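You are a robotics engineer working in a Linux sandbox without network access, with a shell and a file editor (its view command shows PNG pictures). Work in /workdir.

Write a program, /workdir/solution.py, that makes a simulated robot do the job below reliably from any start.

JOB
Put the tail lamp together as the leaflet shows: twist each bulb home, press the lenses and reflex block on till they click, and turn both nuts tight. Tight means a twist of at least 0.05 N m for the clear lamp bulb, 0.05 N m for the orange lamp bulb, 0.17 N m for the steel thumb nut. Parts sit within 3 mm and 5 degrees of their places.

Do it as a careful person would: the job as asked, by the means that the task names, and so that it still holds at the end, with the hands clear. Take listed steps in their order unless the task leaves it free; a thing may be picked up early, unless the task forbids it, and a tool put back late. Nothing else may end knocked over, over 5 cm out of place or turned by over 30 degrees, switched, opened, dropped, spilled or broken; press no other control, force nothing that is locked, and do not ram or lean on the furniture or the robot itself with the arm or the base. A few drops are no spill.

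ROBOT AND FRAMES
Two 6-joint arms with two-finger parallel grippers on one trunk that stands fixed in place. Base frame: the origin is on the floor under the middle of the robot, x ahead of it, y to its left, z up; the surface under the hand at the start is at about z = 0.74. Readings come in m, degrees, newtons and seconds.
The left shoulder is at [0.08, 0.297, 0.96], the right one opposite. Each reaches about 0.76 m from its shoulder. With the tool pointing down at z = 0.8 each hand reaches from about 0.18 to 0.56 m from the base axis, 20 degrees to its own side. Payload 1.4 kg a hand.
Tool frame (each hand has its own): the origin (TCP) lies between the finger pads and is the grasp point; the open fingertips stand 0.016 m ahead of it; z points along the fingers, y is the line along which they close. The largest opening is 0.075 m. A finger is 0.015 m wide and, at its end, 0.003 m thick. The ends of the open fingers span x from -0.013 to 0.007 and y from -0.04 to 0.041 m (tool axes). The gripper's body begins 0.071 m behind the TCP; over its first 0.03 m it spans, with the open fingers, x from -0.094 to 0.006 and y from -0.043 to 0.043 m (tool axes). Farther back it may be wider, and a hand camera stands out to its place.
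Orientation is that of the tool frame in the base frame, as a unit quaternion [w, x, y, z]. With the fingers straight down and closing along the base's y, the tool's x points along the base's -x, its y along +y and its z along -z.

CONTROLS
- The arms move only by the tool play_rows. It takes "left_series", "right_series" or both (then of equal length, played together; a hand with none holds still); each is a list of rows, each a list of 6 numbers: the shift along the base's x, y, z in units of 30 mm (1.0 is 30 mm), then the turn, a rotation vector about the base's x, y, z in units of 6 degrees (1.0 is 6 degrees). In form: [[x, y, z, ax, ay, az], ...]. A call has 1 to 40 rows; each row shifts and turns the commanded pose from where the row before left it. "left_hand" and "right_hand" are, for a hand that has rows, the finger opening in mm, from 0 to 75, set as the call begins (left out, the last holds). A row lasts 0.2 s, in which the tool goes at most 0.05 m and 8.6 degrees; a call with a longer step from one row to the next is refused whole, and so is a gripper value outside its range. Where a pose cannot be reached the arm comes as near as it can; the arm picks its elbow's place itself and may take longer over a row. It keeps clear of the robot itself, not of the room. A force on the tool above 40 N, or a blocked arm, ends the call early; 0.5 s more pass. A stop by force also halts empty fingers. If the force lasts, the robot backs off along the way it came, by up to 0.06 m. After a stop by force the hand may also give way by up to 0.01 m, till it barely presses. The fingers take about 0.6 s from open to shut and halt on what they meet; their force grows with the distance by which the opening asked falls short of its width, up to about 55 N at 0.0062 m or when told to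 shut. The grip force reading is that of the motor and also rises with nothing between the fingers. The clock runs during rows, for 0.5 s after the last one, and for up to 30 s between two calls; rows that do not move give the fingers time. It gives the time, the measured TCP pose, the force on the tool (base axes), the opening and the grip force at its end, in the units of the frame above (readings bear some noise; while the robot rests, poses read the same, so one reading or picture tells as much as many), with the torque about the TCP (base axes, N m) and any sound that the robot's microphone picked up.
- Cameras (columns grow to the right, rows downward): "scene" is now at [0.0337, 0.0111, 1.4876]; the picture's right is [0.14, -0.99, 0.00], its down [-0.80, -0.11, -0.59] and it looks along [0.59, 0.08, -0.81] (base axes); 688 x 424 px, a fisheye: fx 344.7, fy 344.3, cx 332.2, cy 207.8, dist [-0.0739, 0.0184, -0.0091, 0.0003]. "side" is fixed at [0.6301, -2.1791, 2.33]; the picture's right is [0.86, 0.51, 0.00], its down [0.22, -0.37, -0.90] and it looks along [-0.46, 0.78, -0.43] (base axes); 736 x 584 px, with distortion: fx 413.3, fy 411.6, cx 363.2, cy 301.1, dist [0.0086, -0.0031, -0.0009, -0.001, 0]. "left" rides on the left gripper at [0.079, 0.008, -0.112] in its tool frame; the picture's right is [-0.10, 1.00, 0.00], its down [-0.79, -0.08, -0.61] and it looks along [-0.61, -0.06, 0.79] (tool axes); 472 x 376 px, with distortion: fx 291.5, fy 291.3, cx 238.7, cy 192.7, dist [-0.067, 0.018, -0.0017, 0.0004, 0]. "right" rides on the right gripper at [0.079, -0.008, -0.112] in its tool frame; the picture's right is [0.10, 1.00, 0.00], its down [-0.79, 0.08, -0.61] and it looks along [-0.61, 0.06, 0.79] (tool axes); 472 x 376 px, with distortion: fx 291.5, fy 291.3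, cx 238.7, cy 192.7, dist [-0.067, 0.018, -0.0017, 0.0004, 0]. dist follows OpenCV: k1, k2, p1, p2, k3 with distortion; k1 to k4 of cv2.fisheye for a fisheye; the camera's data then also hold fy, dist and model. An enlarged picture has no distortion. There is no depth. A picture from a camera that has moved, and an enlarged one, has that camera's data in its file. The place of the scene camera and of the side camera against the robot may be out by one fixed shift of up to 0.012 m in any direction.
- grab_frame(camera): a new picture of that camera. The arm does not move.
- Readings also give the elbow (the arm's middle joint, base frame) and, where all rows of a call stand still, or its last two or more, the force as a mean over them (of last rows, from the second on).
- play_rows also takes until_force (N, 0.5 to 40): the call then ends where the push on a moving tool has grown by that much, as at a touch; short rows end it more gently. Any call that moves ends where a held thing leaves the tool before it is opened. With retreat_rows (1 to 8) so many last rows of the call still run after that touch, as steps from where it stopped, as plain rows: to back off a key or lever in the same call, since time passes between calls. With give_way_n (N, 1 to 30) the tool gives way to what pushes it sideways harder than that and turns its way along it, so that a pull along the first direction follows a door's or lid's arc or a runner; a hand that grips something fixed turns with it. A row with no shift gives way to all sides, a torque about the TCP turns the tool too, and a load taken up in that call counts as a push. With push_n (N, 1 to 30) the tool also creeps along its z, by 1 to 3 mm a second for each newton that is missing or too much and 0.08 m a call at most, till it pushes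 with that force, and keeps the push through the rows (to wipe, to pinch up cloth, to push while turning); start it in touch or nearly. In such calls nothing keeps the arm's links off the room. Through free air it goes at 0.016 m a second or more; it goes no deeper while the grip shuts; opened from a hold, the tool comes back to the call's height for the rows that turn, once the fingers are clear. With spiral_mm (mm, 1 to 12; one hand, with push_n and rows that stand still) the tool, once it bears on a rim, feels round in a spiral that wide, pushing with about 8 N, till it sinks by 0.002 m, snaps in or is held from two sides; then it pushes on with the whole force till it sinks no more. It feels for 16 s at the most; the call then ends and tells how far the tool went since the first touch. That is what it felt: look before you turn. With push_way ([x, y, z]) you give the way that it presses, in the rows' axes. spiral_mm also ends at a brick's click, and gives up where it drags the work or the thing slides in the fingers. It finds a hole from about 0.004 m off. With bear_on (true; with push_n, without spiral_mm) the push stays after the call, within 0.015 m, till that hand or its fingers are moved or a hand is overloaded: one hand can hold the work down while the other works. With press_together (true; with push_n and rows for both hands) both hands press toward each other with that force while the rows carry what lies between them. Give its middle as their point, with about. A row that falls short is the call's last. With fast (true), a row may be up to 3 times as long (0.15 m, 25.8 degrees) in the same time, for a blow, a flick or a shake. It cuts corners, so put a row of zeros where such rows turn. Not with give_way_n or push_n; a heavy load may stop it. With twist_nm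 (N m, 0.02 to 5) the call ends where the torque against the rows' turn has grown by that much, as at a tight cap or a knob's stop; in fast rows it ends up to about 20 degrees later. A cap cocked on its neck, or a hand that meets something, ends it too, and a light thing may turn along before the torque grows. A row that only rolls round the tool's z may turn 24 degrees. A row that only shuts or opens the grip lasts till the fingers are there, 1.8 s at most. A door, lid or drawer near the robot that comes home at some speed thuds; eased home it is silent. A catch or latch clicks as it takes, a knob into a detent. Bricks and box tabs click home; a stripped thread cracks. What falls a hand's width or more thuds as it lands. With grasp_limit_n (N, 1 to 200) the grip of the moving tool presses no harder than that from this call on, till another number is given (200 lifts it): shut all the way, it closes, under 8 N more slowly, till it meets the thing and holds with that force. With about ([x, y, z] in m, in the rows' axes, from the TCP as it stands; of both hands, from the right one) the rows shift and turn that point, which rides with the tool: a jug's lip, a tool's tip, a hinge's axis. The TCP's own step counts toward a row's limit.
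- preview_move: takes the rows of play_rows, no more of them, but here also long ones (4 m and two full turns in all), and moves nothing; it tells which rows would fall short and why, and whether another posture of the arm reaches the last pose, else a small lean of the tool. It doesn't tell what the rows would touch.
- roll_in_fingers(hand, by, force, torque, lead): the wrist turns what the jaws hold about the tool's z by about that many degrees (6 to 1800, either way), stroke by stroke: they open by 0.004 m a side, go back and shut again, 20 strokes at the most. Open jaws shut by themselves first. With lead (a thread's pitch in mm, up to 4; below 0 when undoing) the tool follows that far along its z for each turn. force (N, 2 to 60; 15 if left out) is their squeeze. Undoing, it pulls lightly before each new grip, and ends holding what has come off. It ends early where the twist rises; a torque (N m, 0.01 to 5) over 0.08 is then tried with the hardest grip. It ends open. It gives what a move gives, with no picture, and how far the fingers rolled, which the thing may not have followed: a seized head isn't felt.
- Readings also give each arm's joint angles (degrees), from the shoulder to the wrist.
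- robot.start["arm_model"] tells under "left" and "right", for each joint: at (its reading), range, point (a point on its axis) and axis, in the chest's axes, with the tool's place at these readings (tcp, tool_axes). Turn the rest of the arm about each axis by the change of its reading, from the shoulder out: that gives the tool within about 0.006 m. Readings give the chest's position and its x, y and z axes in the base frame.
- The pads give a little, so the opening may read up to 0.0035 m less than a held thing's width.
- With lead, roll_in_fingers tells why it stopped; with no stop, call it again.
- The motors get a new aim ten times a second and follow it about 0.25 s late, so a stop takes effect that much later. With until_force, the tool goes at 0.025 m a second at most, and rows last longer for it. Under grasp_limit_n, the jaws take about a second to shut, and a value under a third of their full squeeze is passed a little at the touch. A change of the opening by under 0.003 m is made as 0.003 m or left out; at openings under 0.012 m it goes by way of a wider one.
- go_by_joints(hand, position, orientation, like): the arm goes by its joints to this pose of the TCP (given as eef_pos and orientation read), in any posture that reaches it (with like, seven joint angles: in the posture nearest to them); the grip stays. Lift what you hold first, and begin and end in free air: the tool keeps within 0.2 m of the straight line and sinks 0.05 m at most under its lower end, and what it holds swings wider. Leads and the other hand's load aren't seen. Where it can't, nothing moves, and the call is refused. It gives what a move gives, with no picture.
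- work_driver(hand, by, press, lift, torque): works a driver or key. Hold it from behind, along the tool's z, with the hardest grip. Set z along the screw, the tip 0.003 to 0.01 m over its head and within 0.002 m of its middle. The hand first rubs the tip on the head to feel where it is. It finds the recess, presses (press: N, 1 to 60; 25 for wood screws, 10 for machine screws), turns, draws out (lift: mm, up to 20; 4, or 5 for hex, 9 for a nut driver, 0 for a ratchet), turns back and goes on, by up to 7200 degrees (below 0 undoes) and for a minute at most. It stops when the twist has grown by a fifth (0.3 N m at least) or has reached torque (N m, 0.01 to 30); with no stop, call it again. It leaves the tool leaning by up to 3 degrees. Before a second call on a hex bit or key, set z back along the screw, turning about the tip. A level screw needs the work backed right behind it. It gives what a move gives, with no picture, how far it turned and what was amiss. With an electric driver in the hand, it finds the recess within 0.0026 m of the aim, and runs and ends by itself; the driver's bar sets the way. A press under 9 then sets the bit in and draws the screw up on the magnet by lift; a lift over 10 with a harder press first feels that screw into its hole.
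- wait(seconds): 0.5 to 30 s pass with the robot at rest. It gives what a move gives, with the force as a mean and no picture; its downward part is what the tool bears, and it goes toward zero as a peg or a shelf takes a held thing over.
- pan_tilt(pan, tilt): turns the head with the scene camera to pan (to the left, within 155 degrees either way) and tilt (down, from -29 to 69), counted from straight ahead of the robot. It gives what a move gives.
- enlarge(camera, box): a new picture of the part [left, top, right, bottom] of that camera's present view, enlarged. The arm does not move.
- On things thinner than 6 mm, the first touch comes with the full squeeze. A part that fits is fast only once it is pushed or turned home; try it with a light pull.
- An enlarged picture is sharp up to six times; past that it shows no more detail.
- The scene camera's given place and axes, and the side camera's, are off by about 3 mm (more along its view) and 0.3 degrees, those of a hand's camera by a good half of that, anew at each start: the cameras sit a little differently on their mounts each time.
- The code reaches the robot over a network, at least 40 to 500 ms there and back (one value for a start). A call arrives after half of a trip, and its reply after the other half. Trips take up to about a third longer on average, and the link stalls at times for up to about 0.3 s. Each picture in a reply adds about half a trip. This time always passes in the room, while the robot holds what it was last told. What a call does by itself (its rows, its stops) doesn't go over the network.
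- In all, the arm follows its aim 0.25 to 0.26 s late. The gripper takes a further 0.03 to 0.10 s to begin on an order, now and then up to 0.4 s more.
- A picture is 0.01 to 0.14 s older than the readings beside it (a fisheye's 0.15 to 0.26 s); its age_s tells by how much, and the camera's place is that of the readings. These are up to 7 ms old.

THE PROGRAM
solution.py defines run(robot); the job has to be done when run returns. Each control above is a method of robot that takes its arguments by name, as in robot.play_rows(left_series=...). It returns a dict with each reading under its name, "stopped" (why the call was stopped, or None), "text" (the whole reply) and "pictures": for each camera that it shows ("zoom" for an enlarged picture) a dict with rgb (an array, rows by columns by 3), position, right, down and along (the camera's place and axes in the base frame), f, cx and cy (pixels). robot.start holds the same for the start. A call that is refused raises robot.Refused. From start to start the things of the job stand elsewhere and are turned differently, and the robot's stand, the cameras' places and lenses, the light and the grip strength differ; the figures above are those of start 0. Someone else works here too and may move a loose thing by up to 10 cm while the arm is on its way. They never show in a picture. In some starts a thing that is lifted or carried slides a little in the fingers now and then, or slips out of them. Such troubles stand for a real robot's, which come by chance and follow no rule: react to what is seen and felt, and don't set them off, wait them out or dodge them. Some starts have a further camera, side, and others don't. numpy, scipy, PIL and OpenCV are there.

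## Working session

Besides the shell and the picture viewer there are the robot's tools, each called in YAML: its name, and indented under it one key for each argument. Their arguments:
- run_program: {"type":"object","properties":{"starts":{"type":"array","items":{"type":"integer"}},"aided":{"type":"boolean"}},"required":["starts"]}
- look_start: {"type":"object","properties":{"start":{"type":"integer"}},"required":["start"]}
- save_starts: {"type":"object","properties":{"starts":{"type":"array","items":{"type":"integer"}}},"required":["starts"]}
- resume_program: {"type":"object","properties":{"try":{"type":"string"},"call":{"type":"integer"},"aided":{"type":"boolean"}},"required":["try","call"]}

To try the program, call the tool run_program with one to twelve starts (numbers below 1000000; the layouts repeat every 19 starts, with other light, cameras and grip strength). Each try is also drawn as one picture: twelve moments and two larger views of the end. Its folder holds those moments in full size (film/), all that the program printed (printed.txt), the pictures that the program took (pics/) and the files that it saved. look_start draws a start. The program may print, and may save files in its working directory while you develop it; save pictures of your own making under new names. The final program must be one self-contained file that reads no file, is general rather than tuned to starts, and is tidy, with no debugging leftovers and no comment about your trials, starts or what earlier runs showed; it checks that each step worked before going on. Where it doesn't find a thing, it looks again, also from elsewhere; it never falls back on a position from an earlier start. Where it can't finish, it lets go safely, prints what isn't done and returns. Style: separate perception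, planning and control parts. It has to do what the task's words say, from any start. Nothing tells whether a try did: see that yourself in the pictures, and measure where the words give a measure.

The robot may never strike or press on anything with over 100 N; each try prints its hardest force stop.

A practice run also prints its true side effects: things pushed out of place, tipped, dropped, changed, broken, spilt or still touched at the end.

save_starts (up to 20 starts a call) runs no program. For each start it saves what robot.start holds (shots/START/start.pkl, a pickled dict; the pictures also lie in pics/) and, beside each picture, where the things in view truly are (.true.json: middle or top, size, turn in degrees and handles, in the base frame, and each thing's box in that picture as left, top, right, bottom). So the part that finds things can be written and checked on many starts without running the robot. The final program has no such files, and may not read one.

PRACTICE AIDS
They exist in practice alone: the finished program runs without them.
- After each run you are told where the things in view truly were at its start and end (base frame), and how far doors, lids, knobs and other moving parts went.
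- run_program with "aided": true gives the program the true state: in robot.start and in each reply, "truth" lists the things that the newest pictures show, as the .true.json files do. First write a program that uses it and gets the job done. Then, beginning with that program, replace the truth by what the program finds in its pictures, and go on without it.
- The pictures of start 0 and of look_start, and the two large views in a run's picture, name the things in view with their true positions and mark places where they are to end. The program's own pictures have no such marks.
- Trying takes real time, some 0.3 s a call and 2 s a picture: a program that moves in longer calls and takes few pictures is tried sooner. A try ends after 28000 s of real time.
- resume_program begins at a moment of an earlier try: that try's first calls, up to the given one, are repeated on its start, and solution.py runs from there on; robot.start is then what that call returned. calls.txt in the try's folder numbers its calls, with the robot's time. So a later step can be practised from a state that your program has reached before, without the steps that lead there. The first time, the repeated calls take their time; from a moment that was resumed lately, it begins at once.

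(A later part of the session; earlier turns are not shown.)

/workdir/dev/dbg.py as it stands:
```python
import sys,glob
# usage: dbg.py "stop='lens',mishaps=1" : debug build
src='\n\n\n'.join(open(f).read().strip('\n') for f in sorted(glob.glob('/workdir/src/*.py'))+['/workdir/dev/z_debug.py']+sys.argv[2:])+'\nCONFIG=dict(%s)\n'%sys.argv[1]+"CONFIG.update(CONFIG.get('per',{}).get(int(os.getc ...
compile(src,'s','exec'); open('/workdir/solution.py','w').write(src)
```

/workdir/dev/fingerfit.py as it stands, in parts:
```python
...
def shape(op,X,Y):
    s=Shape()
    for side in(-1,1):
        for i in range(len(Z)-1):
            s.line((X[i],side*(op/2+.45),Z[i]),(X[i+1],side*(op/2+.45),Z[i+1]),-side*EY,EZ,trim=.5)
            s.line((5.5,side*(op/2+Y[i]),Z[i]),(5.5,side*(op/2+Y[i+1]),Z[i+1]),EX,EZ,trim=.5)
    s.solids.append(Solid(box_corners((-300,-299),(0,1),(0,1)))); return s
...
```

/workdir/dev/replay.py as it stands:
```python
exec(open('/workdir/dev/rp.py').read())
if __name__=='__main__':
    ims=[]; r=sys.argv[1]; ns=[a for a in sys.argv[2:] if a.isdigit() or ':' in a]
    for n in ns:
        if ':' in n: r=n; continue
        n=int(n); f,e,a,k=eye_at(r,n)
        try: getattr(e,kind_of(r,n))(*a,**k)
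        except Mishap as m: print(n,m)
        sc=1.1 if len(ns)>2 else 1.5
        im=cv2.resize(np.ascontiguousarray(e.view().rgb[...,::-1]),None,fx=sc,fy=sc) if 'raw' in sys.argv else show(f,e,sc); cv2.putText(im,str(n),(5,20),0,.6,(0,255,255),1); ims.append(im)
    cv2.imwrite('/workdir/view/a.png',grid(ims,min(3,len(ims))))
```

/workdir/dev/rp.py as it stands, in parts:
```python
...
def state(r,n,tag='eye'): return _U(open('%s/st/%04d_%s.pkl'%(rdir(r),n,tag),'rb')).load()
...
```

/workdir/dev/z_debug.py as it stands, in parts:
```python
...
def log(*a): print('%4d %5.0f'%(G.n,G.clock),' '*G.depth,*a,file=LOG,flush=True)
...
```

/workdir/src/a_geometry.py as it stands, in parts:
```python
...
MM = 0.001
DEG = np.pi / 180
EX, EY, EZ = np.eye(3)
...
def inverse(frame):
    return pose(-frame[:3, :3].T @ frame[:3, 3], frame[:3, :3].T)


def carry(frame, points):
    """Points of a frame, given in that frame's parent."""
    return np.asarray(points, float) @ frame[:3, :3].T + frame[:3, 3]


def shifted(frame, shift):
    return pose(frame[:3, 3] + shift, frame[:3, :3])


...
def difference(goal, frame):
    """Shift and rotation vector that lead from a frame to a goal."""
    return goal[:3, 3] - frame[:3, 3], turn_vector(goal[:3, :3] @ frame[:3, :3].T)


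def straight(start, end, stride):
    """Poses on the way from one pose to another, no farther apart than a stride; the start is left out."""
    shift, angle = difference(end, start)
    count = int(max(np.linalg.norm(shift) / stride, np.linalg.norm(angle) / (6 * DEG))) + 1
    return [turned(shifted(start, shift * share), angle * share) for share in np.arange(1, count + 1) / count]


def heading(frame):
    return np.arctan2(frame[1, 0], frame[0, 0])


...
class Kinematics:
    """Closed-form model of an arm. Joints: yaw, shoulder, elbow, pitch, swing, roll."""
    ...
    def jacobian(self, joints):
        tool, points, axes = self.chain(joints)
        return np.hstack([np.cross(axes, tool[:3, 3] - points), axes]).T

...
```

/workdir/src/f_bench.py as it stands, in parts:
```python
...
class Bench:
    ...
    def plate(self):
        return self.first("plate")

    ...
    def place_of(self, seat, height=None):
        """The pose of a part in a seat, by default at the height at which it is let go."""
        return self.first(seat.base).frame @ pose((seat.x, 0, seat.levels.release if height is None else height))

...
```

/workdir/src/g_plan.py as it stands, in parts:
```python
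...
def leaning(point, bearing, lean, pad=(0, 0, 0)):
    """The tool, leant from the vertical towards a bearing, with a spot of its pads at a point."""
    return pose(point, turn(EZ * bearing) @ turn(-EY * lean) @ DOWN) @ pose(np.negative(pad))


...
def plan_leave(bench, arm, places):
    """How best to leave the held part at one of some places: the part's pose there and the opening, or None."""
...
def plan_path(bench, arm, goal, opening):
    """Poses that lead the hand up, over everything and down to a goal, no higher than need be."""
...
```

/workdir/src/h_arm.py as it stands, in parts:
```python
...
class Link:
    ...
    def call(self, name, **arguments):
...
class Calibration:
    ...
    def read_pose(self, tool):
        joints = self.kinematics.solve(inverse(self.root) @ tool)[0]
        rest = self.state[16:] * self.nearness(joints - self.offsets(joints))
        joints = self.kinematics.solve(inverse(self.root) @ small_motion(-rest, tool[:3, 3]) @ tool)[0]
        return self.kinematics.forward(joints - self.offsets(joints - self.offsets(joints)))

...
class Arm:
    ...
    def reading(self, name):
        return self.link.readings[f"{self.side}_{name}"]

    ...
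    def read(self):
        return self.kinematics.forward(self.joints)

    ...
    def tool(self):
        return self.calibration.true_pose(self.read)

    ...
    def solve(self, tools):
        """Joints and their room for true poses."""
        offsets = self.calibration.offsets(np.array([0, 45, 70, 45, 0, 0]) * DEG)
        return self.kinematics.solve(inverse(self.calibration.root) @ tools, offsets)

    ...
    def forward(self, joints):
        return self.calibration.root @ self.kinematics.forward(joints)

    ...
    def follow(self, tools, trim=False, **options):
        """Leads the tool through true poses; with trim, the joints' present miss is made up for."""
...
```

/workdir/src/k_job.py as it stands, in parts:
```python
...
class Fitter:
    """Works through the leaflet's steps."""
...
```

View /workdir/runs/040_start143/film.png

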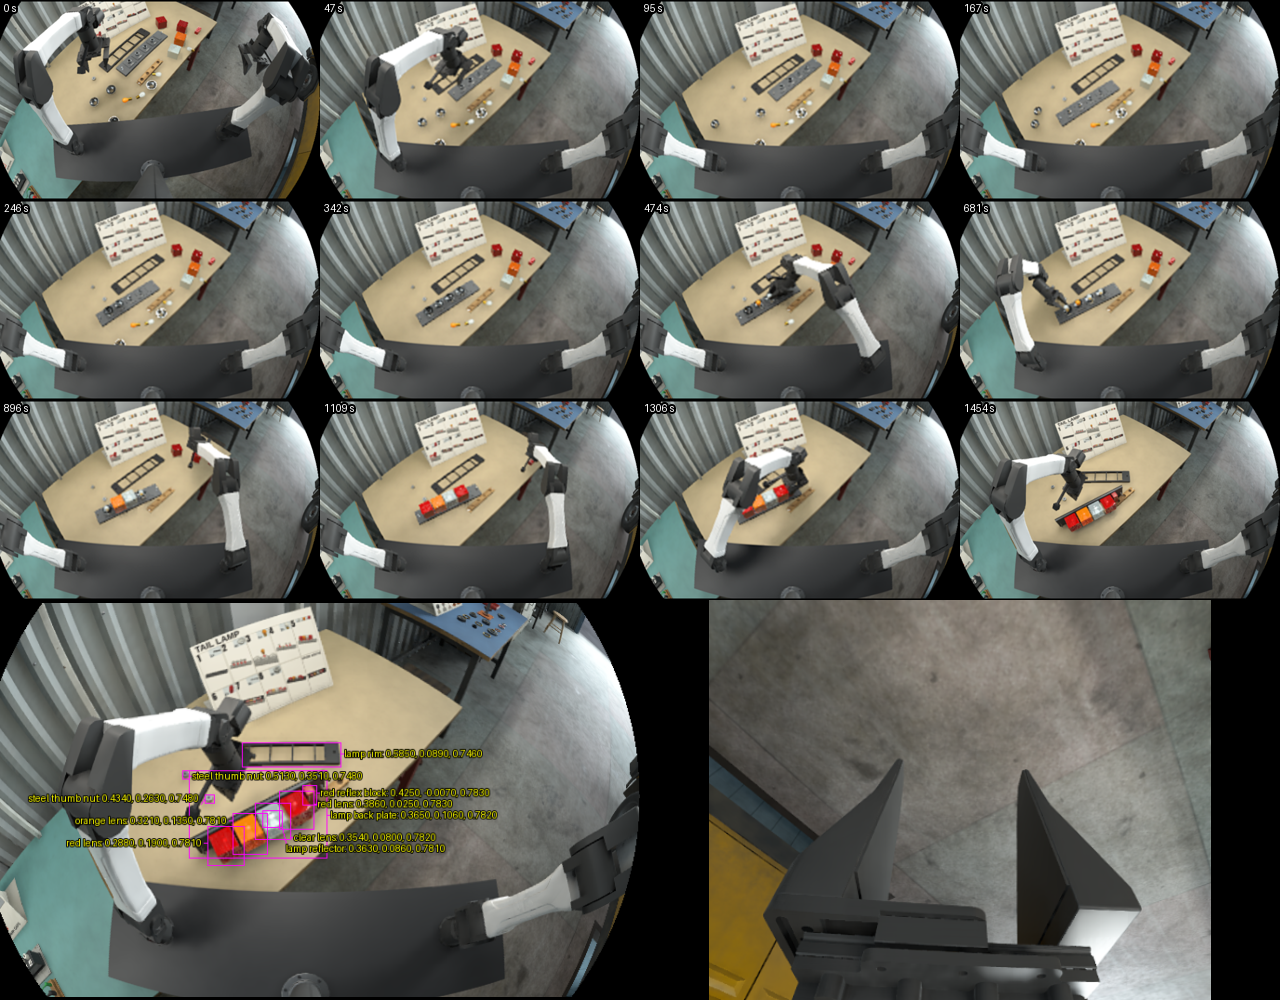

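```bash
cd /workdir; cat > /tmp/t6.py <<'E'
exec(open('/workdir/dev/rp.py').read())
np.set_printoptions(precision=1,suppress=True,linewidth=200)
for n in (986,988,989,991):
    f=state('040:143',n)[0]; A=f.arms[1]
    R=A.tool@A.grip
    print(n,'aim',A.aim/DEG,'joints',A.joints/DEG,'F',A.reading('ft_force'),A.reading('wrist_torque'))
    print('   ends',carry(R,np.array([[183,0,0],[-183,0,0]])*MM).ravel()*1e3,'plate',f.bench.plate.position*1e3,heading(f.bench.plate.frame)/DEG)
f=state('040:143',986)[0]; A=f.arms[1]; seat=[s for s in f.bench.seats if s.kind=='rim'][0]
frame,op=plan_leave(f.bench,A,[f.bench.place_of(seat)])
goal=shifted(frame@inverse(A.grip),EZ*(seat.levels.entry-seat.levels.release))
for t in plan_path(f.bench,A,goal,A.opening):
    L=inverse(f.bench.plate.frame)@t@A.grip
    print(carry(L,np.array([[183,0,0],[-183,0,0]])*MM).ravel()*1e3, A.solve(t)[0]/DEG, A.kinematics.solve(A.calibration.read_pose(t))[0]/DEG)
E
python /tmp/t6.py; python dev/replay.py 040:143 987 989 990 992
```

```text
986 aim [29.1 58.8 65.2 16.7 -6.3 11.7] joints [29.  66.4 53.3 22.6 -6.2 10.2] F [0.5, 0.4, -1.9] [0.26, -0.07, -0.05]
   ends [621.7 -31.9 748.4 519.2 319.4 741. ] plate [418.8 138.4 740. ] -60.66839801591706
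988 aim [35.  34.1 94.5 11.3 -1.4  5.1] joints [34.3 39.3 87.4  9.3 -6.2  5.5] F [3.5, 1.5, -1.0] [0.01, -0.23, -0.7]
   ends [550.3 -18.  832.7 394.3 312.6 814.1] plate [418.8 138.4 740. ] -60.66839801591706
989 aim [35.  34.1 94.5 11.3 -1.4  5.1] joints [34.3 39.3 87.4  9.3 -6.2  5.5] F [3.5, 1.5, -1.0] [0.01, -0.23, -0.7]
   ends [559.  -19.6 821.5 405.4 312.6 815.5] plate [410.7 139.8 740. ] -58.84998100387387
991 aim [ 37.6  26.  105.6  10.5   1.9   3.1] joints [ 37.6  30.9 100.2  10.7   0.3   1.7] F [3.1, 1.0, -0.2] [0.14, -0.04, -0.2]
   ends [482.  -15.4 815.8 270.5 283.2 823.3] plate [410.7 139.8 740. ] -58.84998100387387
[ 247.8   93.4   22.8 -108.6  176.1   15.4] [29.3 68.2 48.7 32.1 -7.8 10.6] [29.  65.2 52.3 24.8 -6.1 10.2]
[ 247.8   93.4   37.2 -108.6  176.1   29.8] [29.3 67.2 47.4 34.5 -7.8 10.6] [29.  64.2 50.9 27.1 -6.1 10.2]
[ 247.8   93.4   51.6 -108.6  176.1   44.2] [29.3 66.4 45.6 37.  -7.8 10.6] [28.9 63.4 49.2 29.7 -6.1 10.2]
[ 247.8   93.4   66.  -108.6  176.1   58.6] [29.3 65.9 43.5 39.8 -7.7 10.6] [28.9 62.9 47.  32.4 -6.1 10.2]
[ 247.8   93.4   80.4 -108.6  176.1   73. ] [29.3 65.6 40.7 42.8 -7.7 10.6] [28.9 62.6 44.3 35.4 -6.1 10.1]
[ 247.8   93.4   80.4 -108.6  176.1   73. ] [29.3 65.6 40.7 42.8 -7.7 10.6] [28.9 62.6 44.3 35.4 -6.1 10.1]
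[ 241.6   89.4   82.4 -116.3  165.4   75.8] [29.8 63.2 45.  40.8 -7.4 10.1] [29.4 60.2 48.4 33.4 -5.7  9.7]
[ 235.5   84.7   84.3 -123.8  153.8   78.4] [30.3 60.7 49.2 38.7 -7.   9.7] [29.9 57.8 52.6 31.5 -5.3  9.3]
[ 229.5   79.2   86.  -131.1  141.5   80.7] [30.8 58.3 53.5 36.7 -6.6  9.3] [30.5 55.5 56.8 29.5 -5.   8.9]
[ 223.6   73.    87.4 -138.1  128.5   82.8] [31.3 55.9 57.7 34.7 -6.2  8.8] [31.  53.1 60.9 27.5 -4.6  8.4]
[ 217.9   66.1   88.6 -144.9  114.7   84.7] [31.8 53.4 62.  32.7 -5.8  8.4] [31.5 50.7 65.1 25.5 -4.2  8. ]
[ 212.3   58.6   89.6 -151.3  100.3   86.3] [32.3 51.  66.2 30.6 -5.4  8. ] [32.1 48.4 69.2 23.5 -3.8  7.6]
[ 206.9   50.3   90.3 -157.4   85.2   87.6] [32.9 48.6 70.5 28.6 -5.   7.5] [32.6 46.  73.4 21.6 -3.4  7.2]
[ 201.7   41.5   90.8 -163.3   69.4   88.7] [33.4 46.2 74.7 26.6 -4.6  7.1] [33.1 43.7 77.5 19.6 -3.   6.7]
[ 196.7   32.    91.  -168.7   52.9   89.4] [33.9 43.7 79.  24.5 -4.2  6.7] [33.6 41.3 81.7 17.6 -2.6  6.3]
[ 191.9   21.9   90.9 -173.9   35.9   89.9] [34.4 41.3 83.2 22.5 -3.8  6.2] [34.1 38.9 85.9 15.6 -2.2  5.9]
[ 187.3   11.2   90.6 -178.6   18.2   90.1] [34.9 38.9 87.5 20.5 -3.4  5.8] [34.6 36.6 90.1 13.6 -1.8  5.4]
[ 183.    0.   90. -183.   -0.   90.] [35.4 36.5 91.7 18.5 -3.   5.4] [35.1 34.2 94.3 11.6 -1.4  5. ]
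[ 183.    0.   90. -183.   -0.   90.] [35.4 36.5 91.7 18.5 -3.   5.4] [35.1 34.2 94.3 11.6 -1.4  5. ]
992 the plate does not show where it should be
```

View /workdir/view/a.png

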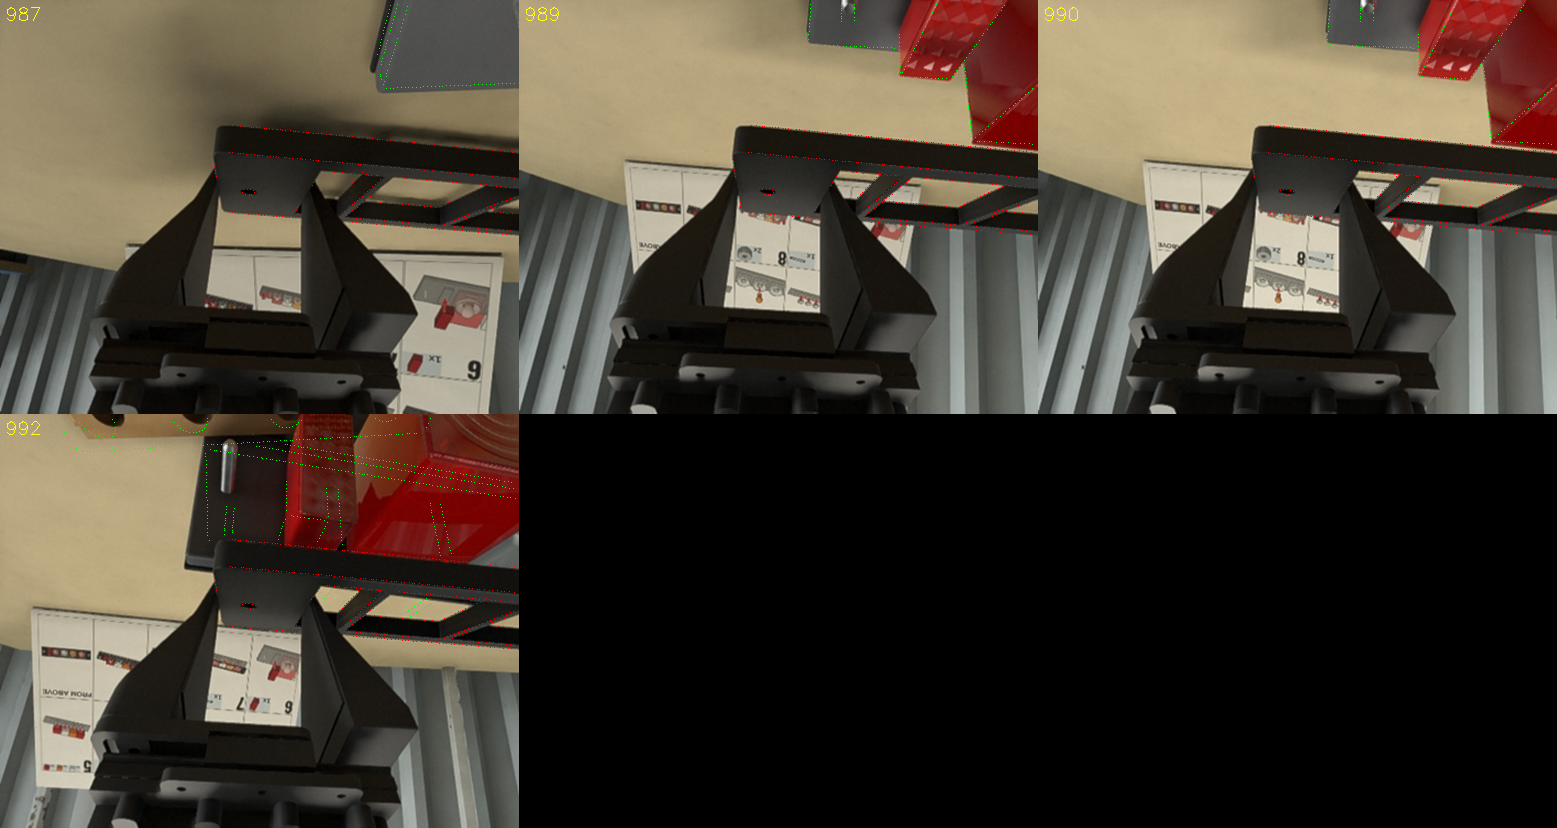

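```bash
cd /workdir; cat > dev/off.py <<'E'
exec(open('/workdir/dev/rp.py').read())
np.set_printoptions(precision=0,suppress=True,linewidth=200)
K={'l':Kinematics('left'),'r':Kinematics('right')}
for r in sys.argv[1:]:
  for d in sorted(glob.glob('/workdir/runs/'+r.replace(':','_start')+'*')):
    print(os.path.basename(d))
    for side in 'lr':
        rows=[]
        for l in open(d+'/cal.txt'):
            w=l.split()
            if w[1]!=side: continue
            a=np.array(w[4:10],float); q=np.array(w[10:16],float)
            s,t=difference(K[side].forward(q),K[side].forward(a)); rows.append([int(w[0]),*s*1e3,*t/DEG])
        rows=np.array(rows); last=None; o=[]
        for i in range(0,len(rows)-4,5):
            m=np.median(rows[i:i+5,1:4],0)
            if last is None or np.linalg.norm(m-last)>6: o.append('%d:%s'%(rows[i,0],m.round().astype(int).tolist())); last=m
        print(' ',side,' '.join(o).replace(', ',','))
E
python dev/off.py 039:143 040:143 039:124; grep -n "!!" runs/039_start143/log.txt | grep -v "snap\|torque" | cut -c1-200; grep "808 " runs/039_start143/log.txt | cut -c1-600; cat runs/039_start143/printed.txt | head -5
```

```text
039_start143
  l 24:[0,0,-1]
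  r 16:[0,0,0] 631:[2,0,-6] 654:[6,0,3] 795:[-6,5,18] 819:[10,1,-19]
040_start143
  l 857:[1,-1,-1]
  r 972:[11,1,-18]
039_start124
  l 24:[0,0,0]
  r 16:[-1,0,0] 404:[5,-2,-4] 673:[-1,-1,1] 859:[-1,-6,-6] 870:[-1,-1,0]
529: 808  1170     !! stopped in row 8 (right hand): the force on the tool passed its limit   []
 808  1170     !! stopped in row 8 (right hand): the force on the tool passed its limit   []
 808  1170     close_in -> [-16.3  11.2  59.9] [ 4.   6.  -2.9]
 808  1170   MISHAP stopped in row 8 (right hand): the force on the tool passed its limit at 43 N (the readings are from after the stop); the commanded pose is now the measured one
 808  1170   PUT_DOWN right
Mishap: stopped in row 8 (right hand): the force on the tool passed its limit at 43 N (the readings are from after the stop); the commanded pose is now the measured one.
Mishap: the reflex block does not click.
Mishap: the reflex block does not click.
Mishap: the reflex block does not click.
Mishap: the reflex block does not click.
```

```bash
cd /workdir; python dev/off.py 037 038 | cut -c1-400; cat > exp/sync.py <<'E'
def run(robot):
    G.robot=robot; f=G.fitter=Fitter(robot); A=f.arms[1]; L=f.link
    def off(tag): 
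        s,t=difference(A.measured,A.kinematics.forward(A.aim)); print(tag,s*1e3,t/DEG,A.reading('ft_force'))
    goal=leaning([.35,-.2,.93],0.2,15*DEG)
    A.follow(straight(A.tool,goal,.03)); off('free'); print(L.readings['text'][:900])
    print(L.call('preview_move',right_series=[[0,0,0,0,0,0]])['text'][:500])
    A.command=shifted(A.command,EZ*.02); A.follow([goal]); off('desync')
    def absolute():
        x,y,z,w=Rotation.from_matrix(A.command[:3,:3]).as_quat(); t=L.readings['clock']
        r=L.call('go_by_joints',hand='right',position=A.command[:3,3].tolist(),orientation=[w,x,y,z]); print(r['text'][:400],r['clock']-t)
    absolute(); off('abs')
    for d in ([.03,0,0],[0,.03,0],[0,0,-.03],[0,0,0]):
        A.follow([shifted(goal,np.array(d))]); off('after')
    absolute(); off('abs2')
    for d in ([.03,0,0],[0,.03,0],[0,0,-.03],[0,0,0]):
        A.follow([shifted(goal,np.array(d))]); off('after')
E
python dev/dbg.py "" exp/sync.py
```

```text
037_start103
  l 24:[-1,-1,1] 912:[4,4,-2]
  r 16:[-1,1,1] 746:[-7,-3,-8] 758:[1,1,1]
037_start104
  l 24:[0,0,1] 1175:[3,0,-4]
  r 16:[-1,0,1] 943:[-7,-4,-8] 954:[-1,0,-1]
037_start105
  l 24:[-1,0,0] 262:[-1,1,9] 300:[-2,1,0] 331:[0,1,8] 355:[-2,1,1] 410:[-1,2,18] 438:[-2,3,0] 476:[-1,1,9] 510:[-3,2,0] 646:[-1,1,10] 684:[-2,3,-2] 710:[0,1,9]
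  r 16:[-1,-1,-1]
037_start108
  l 24:[-1,0,0] 952:[-2,0,-6]
  r 16:[0,0,0] 52:[0,0,7] 81:[-1,-1,-1]
037_start112
  l 24:[-1,0,-2]
  r 16:[0,0,0] 470:[7,1,37] 488:[0,0,0] 578:[1,0,-6] 830:[-4,-4,-12] 842:[2,2,-6]
037_start98
  l 24:[0,0,1] 685:[-1,2,-5] 846:[1,2,2] 1033:[0,4,-5]
  r 16:[0,0,0] 797:[-6,-4,-10] 811:[-1,0,-3]
038_start101
  l 24:[-1,0,0]
  r 16:[0,0,1] 717:[-5,-5,-9] 730:[1,-1,-5]
038_start124
  l 24:[0,0,0]
  r 16:[-1,0,0]
038_start143
  l 24:[-1,0,-1]
  r 16:[0,0,0]
038_start97
  l 24:[-1,0,0]
  r 16:[0,0,0] 593:[-2,-1,-6]
```

run_program:
  starts: [0]
  aided: true

```text
start 0: the program ran to its end; ended at 16 s after 13 calls; force stops 0; side effects: none; picture: runs/042_start0/film.png
truly, at the start (base frame, m): lamp back plate middle [0.54, 0.065, 0.758], turned -90.0 degrees; lamp reflector middle [0.374, 0.387, 0.751], turned -94.0 degrees; lamp reflector middle [0.382, 0.281, 0.751], turned 2.0 degrees; lamp reflector middle [0.58, 0.351, 0.751], turned 130.0 degrees; lamp reflector middle [0.343, 0.119, 0.751], turned -39.0 degrees; lamp rim middle [0.659, 0.056, 0.746], turned -82.0 degrees; clear lamp bulb middle [0.438, -0.174, 0.751], turned -147.0 degrees; orange lamp bulb middle [0.38, 0.033, 0.751], turned -90.0 degrees; clear lamp bulb middle [0.69, 0.289, 0.751], turned 56.0 degrees; clear lamp bulb middle [0.452, 0.425, 0.751], turned 146.0 degrees; red lens middle [0.418, -0.258, 0.769], turned 64.0 degrees; orange lens middle [0.538, -0.288, 0.769], turned 67.0 degrees; clear lens middle [0.522, -0.169, 0.769], turned 79.0 degrees; red lens middle [0.648, -0.198, 0.769], turned -168.0 degrees; red reflex block middle [0.389, -0.07, 0.753], turned -144.0 degrees; steel thumb nut middle [0.512, 0.292, 0.748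], turned -28.0 degrees
truly, at the end (base frame, m): lamp back plate middle [0.54, 0.065, 0.758], turned -90.0 degrees; lamp reflector middle [0.374, 0.387, 0.751], turned -94.0 degrees; lamp reflector middle [0.382, 0.281, 0.751], turned 2.0 degrees; lamp reflector middle [0.58, 0.351, 0.751], turned 130.0 degrees; lamp reflector middle [0.343, 0.119, 0.751], turned -39.0 degrees; lamp rim middle [0.659, 0.056, 0.746], turned -82.0 degrees; clear lamp bulb middle [0.438, -0.174, 0.751], turned -147.0 degrees; orange lamp bulb middle [0.38, 0.033, 0.751], turned -90.0 degrees; clear lamp bulb middle [0.69, 0.289, 0.751], turned 56.0 degrees; clear lamp bulb middle [0.452, 0.425, 0.751], turned 146.0 degrees; red lens middle [0.418, -0.258, 0.769], turned 64.0 degrees; orange lens middle [0.538, -0.288, 0.769], turned 67.0 degrees; clear lens middle [0.522, -0.169, 0.769], turned 79.0 degrees; red lens middle [0.648, -0.198, 0.769], turned -168.0 degrees; red reflex block middle [0.389, -0.07, 0.753], turned -144.0 degrees; steel thumb nut middle [0.512, 0.292, 0.748], turned -28.0 degrees
free [-0.9 -0.7  0.6] [ 0.  -0.2  0. ] [2.3, 1.7, 1.0]
clock: 2.1
left_eef_pos: [0.2938, 0.2619, 0.9578]
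left_orientation: [-0.009, -0.001, 1.0, 0.005]
left_ft_force: [0.9, -0.2, 0.8]
left_wrist_torque: [0.0, 0.01, 0.02]
left_opening: 0.075
left_gripper_force: 0.1
left_joint angles: [8.1, 3.1, 0.0, 106.7, 71.3, 90.5, 8.2]
left_elbow: [0.094, 0.295, 1.2238]
right_eef_pos: [0.3503, -0.2003, 0.9326]
right_orientation: [0.136, -0.099, 0.986, 0.014]
right_ft_force: [2.3, 1.7, 1.0]
right_wrist_torque: [-0.04, 0.02, -0.06]
right_opening: 0.075
right_gripper_force: 0.0
right_joint angles: [19.0, 3.7, 0.0, 110.9, 49.8, 92.0, 7.3]
right_elbow: [0.095, -0.288, 1.2229]
right joints allow a turn about the tool's z of: [110.0, -130.0]
chest position: [-0.0, -0.0, 0.96]
chest axes: [[1.0, 0.0, 0.0], [0.0, 1.0, 0.0], [0.0, 0.0, 1.0]]
head pan, tilt: [8.0, 53.7]
every row is in reach
desync [ -1.1   1.2 -16.5] [ 0.  -0.3  0. ] [1.2, 0.2, 1.0]
clock: 4.9
left_eef_pos: [0.2938, 0.262, 0.9578]
left_orientation: [-0.009, -0.001, 1.0, 0.005]
left_ft_force: [-0.8, -0.1, 0.6]
left_wrist_torque: [-0.02, 0.01, 0.02]
left_opening: 0.075
left_gripper_force: 0.0
left_joint angles: [8.1, 3.1, 0.0, 106.7, 71.3, 90.5, 8.1]
left_elbow: [0.094, 0.295, 1.2238]
right_eef_pos: [0.3504, -0.1995, 0.9288]
right_orientation: [0.132, -0.099, 0.986, 0.012]
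righ 1.1000000000000005
abs [-0.8  0.1 -3.2] [-0.3  0.2 -0. ] [-0.1, 0.0, -1.3]
after [-0.3 -0.7 -2.7] [-0.2  0.2 -0.4] [-3.3, -0.3, -0.5]
after [-0.9  1.9  0.9] [ 0.  -0.2  0.3] [2.7, 1.2, 0.1]
after [1.4 1.2 0.3] [-0.3 -0.2 -0.3] [1.0, 0.5, 0.1]
after [0.1 2.3 0. ] [-0.2 -0.5 -0. ] [-0.2, 0.5, -0.3]
clock: 11.1
left_eef_pos: [0.2938, 0.262, 0.9578]
left_orientation: [-0.009, -0.001, 1.0, 0.005]
left_ft_force: [0.1, -0.1, 0.7]
left_wrist_torque: [-0.02, 0.03, 0.0]
left_opening: 0.075
left_gripper_force: 0.0
left_joint angles: [8.1, 3.1, 0.0, 106.7, 71.3, 90.5, 8.1]
left_elbow: [0.094, 0.295, 1.2238]
right_eef_pos: [0.3513, -0.1994, 0.9325]
right_orientation: [0.136, -0.098, 0.986, 0.012]
right 1.0999999999999996
abs2 [0.1 0.2 0.5] [-0.2 -0.2 -0.1] [0.1, 0.8, -1.1]
after [ 1.2 -0.8 -2.6] [-0.1 -0.  -0.2] [-2.1, 0.5, -0.1]
after [-0.5  3.2 -0.8] [0.  0.  0.3] [-1.8, -1.1, -0.7]
after [ 0.3 -0.5  0.3] [-0.3 -0.1 -0.3] [1.5, 0.5, 0.6]
after [4.  2.2 0.6] [-0.2 -0.1 -0. ] [-1.1, -0.7, -2.8]
```

```bash
cd /workdir; cat > /tmp/t7.py <<'E'
exec(open('/workdir/dev/rp.py').read())
np.set_printoptions(precision=1,suppress=True,linewidth=200)
import collections
fits=collections.defaultdict(list)
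for d in sorted(glob.glob('/workdir/runs/03[3789]_*')):
    r=os.path.basename(d).replace('_start',':'); ls=[l.split() for l in open(d+'/log.txt')]
    for i,w in enumerate(ls):
        if len(w)>3 and w[2]=='INSERT':
            n=next((int(x[0]) for x in ls[i+1:i+3] if x[2]=='locate'),None)
            if n is None: continue
            try: f,e=state(r,n)[:2]
            except Exception: continue
            A=e.arm
            if not A.held: continue
            R=A.tool@A.grip
            spot=carry(A.grip,A.held.shape.middle); F=-EZ; wr=np.r_[F,np.cross(A.tool[:3,:3]@spot,F)]
            u=wr@A.kinematics.jacobian(A.joints)/A.STIFFNESS; m=A.joints-A.aim
            fits[A.held.kind].append(u@m/(u@u))
            if A.held.kind=='rim':
                print(r,n,carry(inverse(f.bench.plate.frame)@R,np.array([[183,0,0],[-141,0,0]])*MM).ravel()*1e3,m/DEG,u/DEG,'W %.2f'%fits['rim'][-1])
for k,v in fits.items(): print(k,len(v),np.median(v),np.std(v))
E
python /tmp/t7.py
```

```text
033:87 711 [ 184.8   -4.4   83.6 -139.2   -2.2   81.9] [-0.   0.3  0.7 -0.3 -0.7 -0. ] [ 0.   0.2  0.2 -0.  -0.9 -0.3] W 0.84
033:88 870 [ 187.8   -3.7   80.7 -136.1   -7.2   72.7] [ 0.   0.6  0.9 -0.  -0.4 -0.8] [ 0.   0.4  0.3  0.9 -0.6 -0.5] W 0.66
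033:91 743 [ 185.9   -5.8   86.2 -138.     0.7   82.1] [ 0.   0.1  0.7  0.2 -0.9  0.8] [ 0.   0.2  0.2  0.3 -0.8 -0.3] W 0.77
033:94 660 [ 182.1    0.8   87.1 -141.8    9.    86.9] [ 0.   0.4 -0.1 -0.2 -0.4  1. ] [ 0.   0.3  0.2  0.4 -0.8 -0.3] W 0.04
037:103 743 [ 187.9   -8.1   80.9 -136.    -4.6   72.7] [ 0.1  0.7  0.3  1.2 -0.8  0. ] [ 0.   0.4  0.3  1.2 -0.4 -0.7] W 0.90
037:104 938 [ 186.9  -10.2   80.9 -137.    -9.3   74. ] [-0.   0.4  0.8  0.7 -0.  -0.6] [ 0.   0.4  0.3  1.  -0.6 -0.6] W 0.79
037:108 780 [ 187.5   -3.3   82.8 -136.4   -2.2   78.8] [-0.   0.9  0.2 -0.2 -0.8 -0.5] [ 0.   0.3  0.2  0.3 -0.8 -0.5] W 0.99
037:112 827 [ 186.8   -2.5   77.7 -137.1   -1.5   71.2] [ 0.   1.6  0.2 -0.5 -0.3 -0.4] [ 0.   0.4  0.3  1.  -0.5 -0.6] W 0.25
037:98 802 [ 186.3   -3.8   79.8 -137.6   -8.3   71.2] [ 0.   0.6  1.4 -0.9 -0.7 -0.7] [ 0.   0.4  0.3  0.9 -0.6 -0.5] W 0.31
038:101 714 [ 190.6   -2.8   80.7 -133.3   -1.2   72.6] [-0.1  0.8  0.5  0.4 -0.8 -0.5] [ 0.   0.4  0.3  0.8 -0.6 -0.4] W 1.03
038:97 685 [ 186.7   -7.    81.6 -137.2   -5.5   75.1] [ 0.   0.6  0.8  0.3 -0.8  0. ] [ 0.   0.3  0.2  0.6 -0.8 -0.5] W 0.86
039:124 854 [ 189.6   -2.4   78.  -134.4   -1.1   74. ] [ 0.   0.9  0.2  0.6 -1.  -0.2] [ 0.   0.4  0.2  0.6 -0.8 -0.6] W 1.08
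reflector 73 0.17640278270933515 0.6572885469058845
bulb 57 0.3679825849826744 0.2701165824817122
lens 52 0.3495060727382264 0.752788969409825
block 14 0.11499978345701022 0.9597504674516562
rim 12 0.8136627131343974 0.3195700875277679
nut 24 0.5164245975010262 0.8112450907003315
```

```bash
cd /workdir; cat > /tmp/t8.py <<'E'
exec(open('/workdir/dev/rp.py').read())
import re,collections
c=collections.Counter(); errs=collections.defaultdict(list)
K={'l':Kinematics('left'),'r':Kinematics('right')}; H=[]
for d in sorted(glob.glob('/workdir/runs/0[34]*_*')):
    if not os.path.exists(d+'/log.txt'): continue
    ls=[l for l in open(d+'/log.txt')]; free={}
    for i,l in enumerate(ls):
        w=l.split()
        if len(w)<5: continue
        if w[2]=='CHECK_SEATED' and w[-1] in('lens','block'):
            m=re.search(r'T\[([^\]]*)\] tilt (\d+)',ls[i+1])
            if m:
                z=round(float(m[1].split()[2])); c[w[-1],z]+=1
                if int(m[2])>3: print(os.path.basename(d),w[0],w[-1],m[0])
        if w[2]=='inspect' and w[3] in('lens','block'):
            v=[np.array(x.split(),float) for x in re.findall(r'\[([-\d\. e]+)\]',l)]
            if len(v)>3 and abs(v[2][1])<5 and v[2][2]<(46 if w[3]=='lens' else 30): errs[w[3],int(v[2][2])].append(v[3][2]-(28.85 if w[3]=='lens' else 13))
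        if w[2] in('PICK','INSERT','PRESS','TWIST') and ls[i+1].split()[2]=='locate': free[int(ls[i+1].split()[0])]=w[2]
        if w[2]=='close_in':
            j=i-1
            while ls[j].split()[2]=='locate': free.setdefault(int(ls[j].split()[0]),'c'); j-=1
    if os.path.exists(d+'/cal.txt') and os.path.basename(d)>'033':
        for l in open(d+'/cal.txt'):
            w=l.split(); a=np.array(w[4:10],float); q=np.array(w[10:16],float)
            s=(K[w[1]].forward(q)-K[w[1]].forward(a))[:3,3]*1e3
            if int(w[0]) in free and (np.hypot(*s[:2])>13 or s[2]>8): H.append('%s@%s%s:%.0f/%.0f'%(os.path.basename(d).replace('_start',':'),w[0],free[int(w[0])][:3],np.hypot(*s[:2]),s[2]))
print(sorted(c.items()))
for k,v in sorted(errs.items()): print(k,len(v),np.round([np.min(v),np.median(v),np.max(v),np.std(v)],1))
print(*H)
E
python /tmp/t8.py
```

```text
039_start143 851 block T[126.8   1.8  28. ] tilt 6
040_start143 921 block T[133.8   0.1  28. ] tilt 15
[(('block', 26), 24), (('block', 28), 2), (('lens', 41), 1), (('lens', 42), 103)]
('block', 26) 2 [12.1 12.6 13.   0.4]
('block', 27) 16 [12.8 13.  14.4  0.4]
('block', 28) 3 [14.1 14.5 15.1  0.4]
('block', 29) 11 [14.9 15.4 17.   0.6]
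('lens', 41) 3 [12.1 26.9 32.4  8.5]
('lens', 42) 26 [12.1 13.2 36.4  4.5]
('lens', 43) 46 [12.5 13.2 14.4  0.5]
('lens', 44) 13 [14.  14.4 15.5  0.4]
('lens', 45) 56 [14.8 15.5 16.9  0.5]
033:91@401c:3/12 033:91@694c:8/10 033:91@696c:12/14 037:104@810c:5/14 037:104@812c:14/28 037:104@814c:31/41 037:112@470c:3/24 037:112@472c:5/37 037:112@474c:7/51 037:112@496c:0/13 039:143@803c:8/18 040:143@992c:23/-8
```

```bash
cd /workdir; dev/lg 033:91 388 408 | cut -c1-130; dev/lg 033:91 684 702 | cut -c1-130
```

```text
391 take_stock calls 2 missing [] head [28.9 -6.1 1481.4] real 589 cpu 87
391 PICK right clear bulb [342.3 -325.2 751.4] lean 30 > 0 [280. 3.6] cost 15.4 q [2.7 17.1 148.6 -9.5 -17.6 32.6]
393 locate r bulb x1 sup 0.92/0.93 n88 [0.5 0.3 -0.3] [-0.1 -0. -0.1] slide [-0.2 0.4 0. -2.] 
395 locate r bulb x1 sup 0.93/0.96 n91 [0.1 0.2 0.1] [0. 0.1 0.1] slide [-0.2 0.2 0. -0.3] 
395 close_in -> [-1.9 0.4 27.8] [0.1 0.2 0.4]
397 locate r bulb x1 sup 0.93/0.92 n98 [0.5 -0.1 0.] [-0. -0. 0.] slide [-0.2 -0. 0. 0.2] 
399 locate r bulb x1 sup 0.93/0.96 n97 [-0.1 -1.4 0.4] [-0. -0.1 -0.1] slide [0.1 0. 0. 0.2] 
401 locate r bulb x1 sup 0.93/0.91 n98 [0.2 -0. 0.3] [-0.1 -0. -0.1] slide [0.1 0.1 0. 0.] 
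401 close_in -> [0.5 -1.4 4.8] [-1. -0.5 -0.1]
404 inspect bulb x1 sup 0.87 [-1.9 -0.2 1.1] [-1. -0.5 -0.6] op 47.9 T[103.6 -52.1 34.] tilt 81 est[104. -52.7 36.3] 
404 PUT_DOWN right
685 locate r plate x1 sup 0.95/0.93 n252 [-0. 1.2 -0.3] [0.1 -0.3 0.1] slide [0.4 0.5 0. -0.1] 
686 inspect block x1 sup 0.80 [-0.7 -0.2 0.9] [0. 0.2 0.] op 57.4 T[125.7 -1. 75.] tilt 3 est[125.7 -1.4 73.9] 
688 locate r plate x1 sup 0.97/0.97 n257 [-0.3 1.1 -0.] [-0.1 0. 0.1] slide [0.1 -0. 0. -0.1] 
688 close_in -> [-0.3 1. 58.5] [-0.1 0. 0.]
688 _PASS_MOUTH right
690 locate r plate x1 sup 0.95/0.92 n211 [0. -2. 0.3] [-0.1 -0. -0.2] slide [-0. 0.1 0. 0.1] 
692 locate r plate x1 sup 0.95/0.92 n177 [0. -1.6 0.7] [-0.1 0.1 -0.1] slide [-0.2 -0. 0. 0.] 
694 locate r plate x1 sup 0.95/0.92 n178 [-0.2 -0.5 0.4] [-0.1 -0.1 -0.] slide [0. -0.1 0. -0.] 
696 locate r plate x1 sup 0.95/0.93 n177 [0. -0.1 0.3] [-0. 0. -0.1] slide [-0.1 0.1 0. 0.] 
696 close_in -> [-0.6 -5. 6.4] [-1. 0.1 -0.3]
698 locate r plate x1 sup 0.95/0.93 n171 [0.2 -0.3 0.2] [-0.1 -0. -0.] slide [-0. 0. 0. -0.] 
699 inspect block x1 sup 0.83 [-0.2 -0. -0.7] [0.1 0.5 -0.1] op 57.4 T[127.2 0.6 29.] tilt 2 est[126.2 -0.5 29.4] 
699 _STIR right
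700 push [0.3 0.3 -2.1] [-0.9 -0.8 -1.7] [-3.6, 0.0, 1.9]
701 push [-0.4 0.4 -2.3] [-1.4 -0.6 -2.] [0.0, 0.4, 1.3]
702 push [-0.6 -0.6 -2.5] [-1. -3.4 -1.5] [-1.8, 1.6, 0.9]
```

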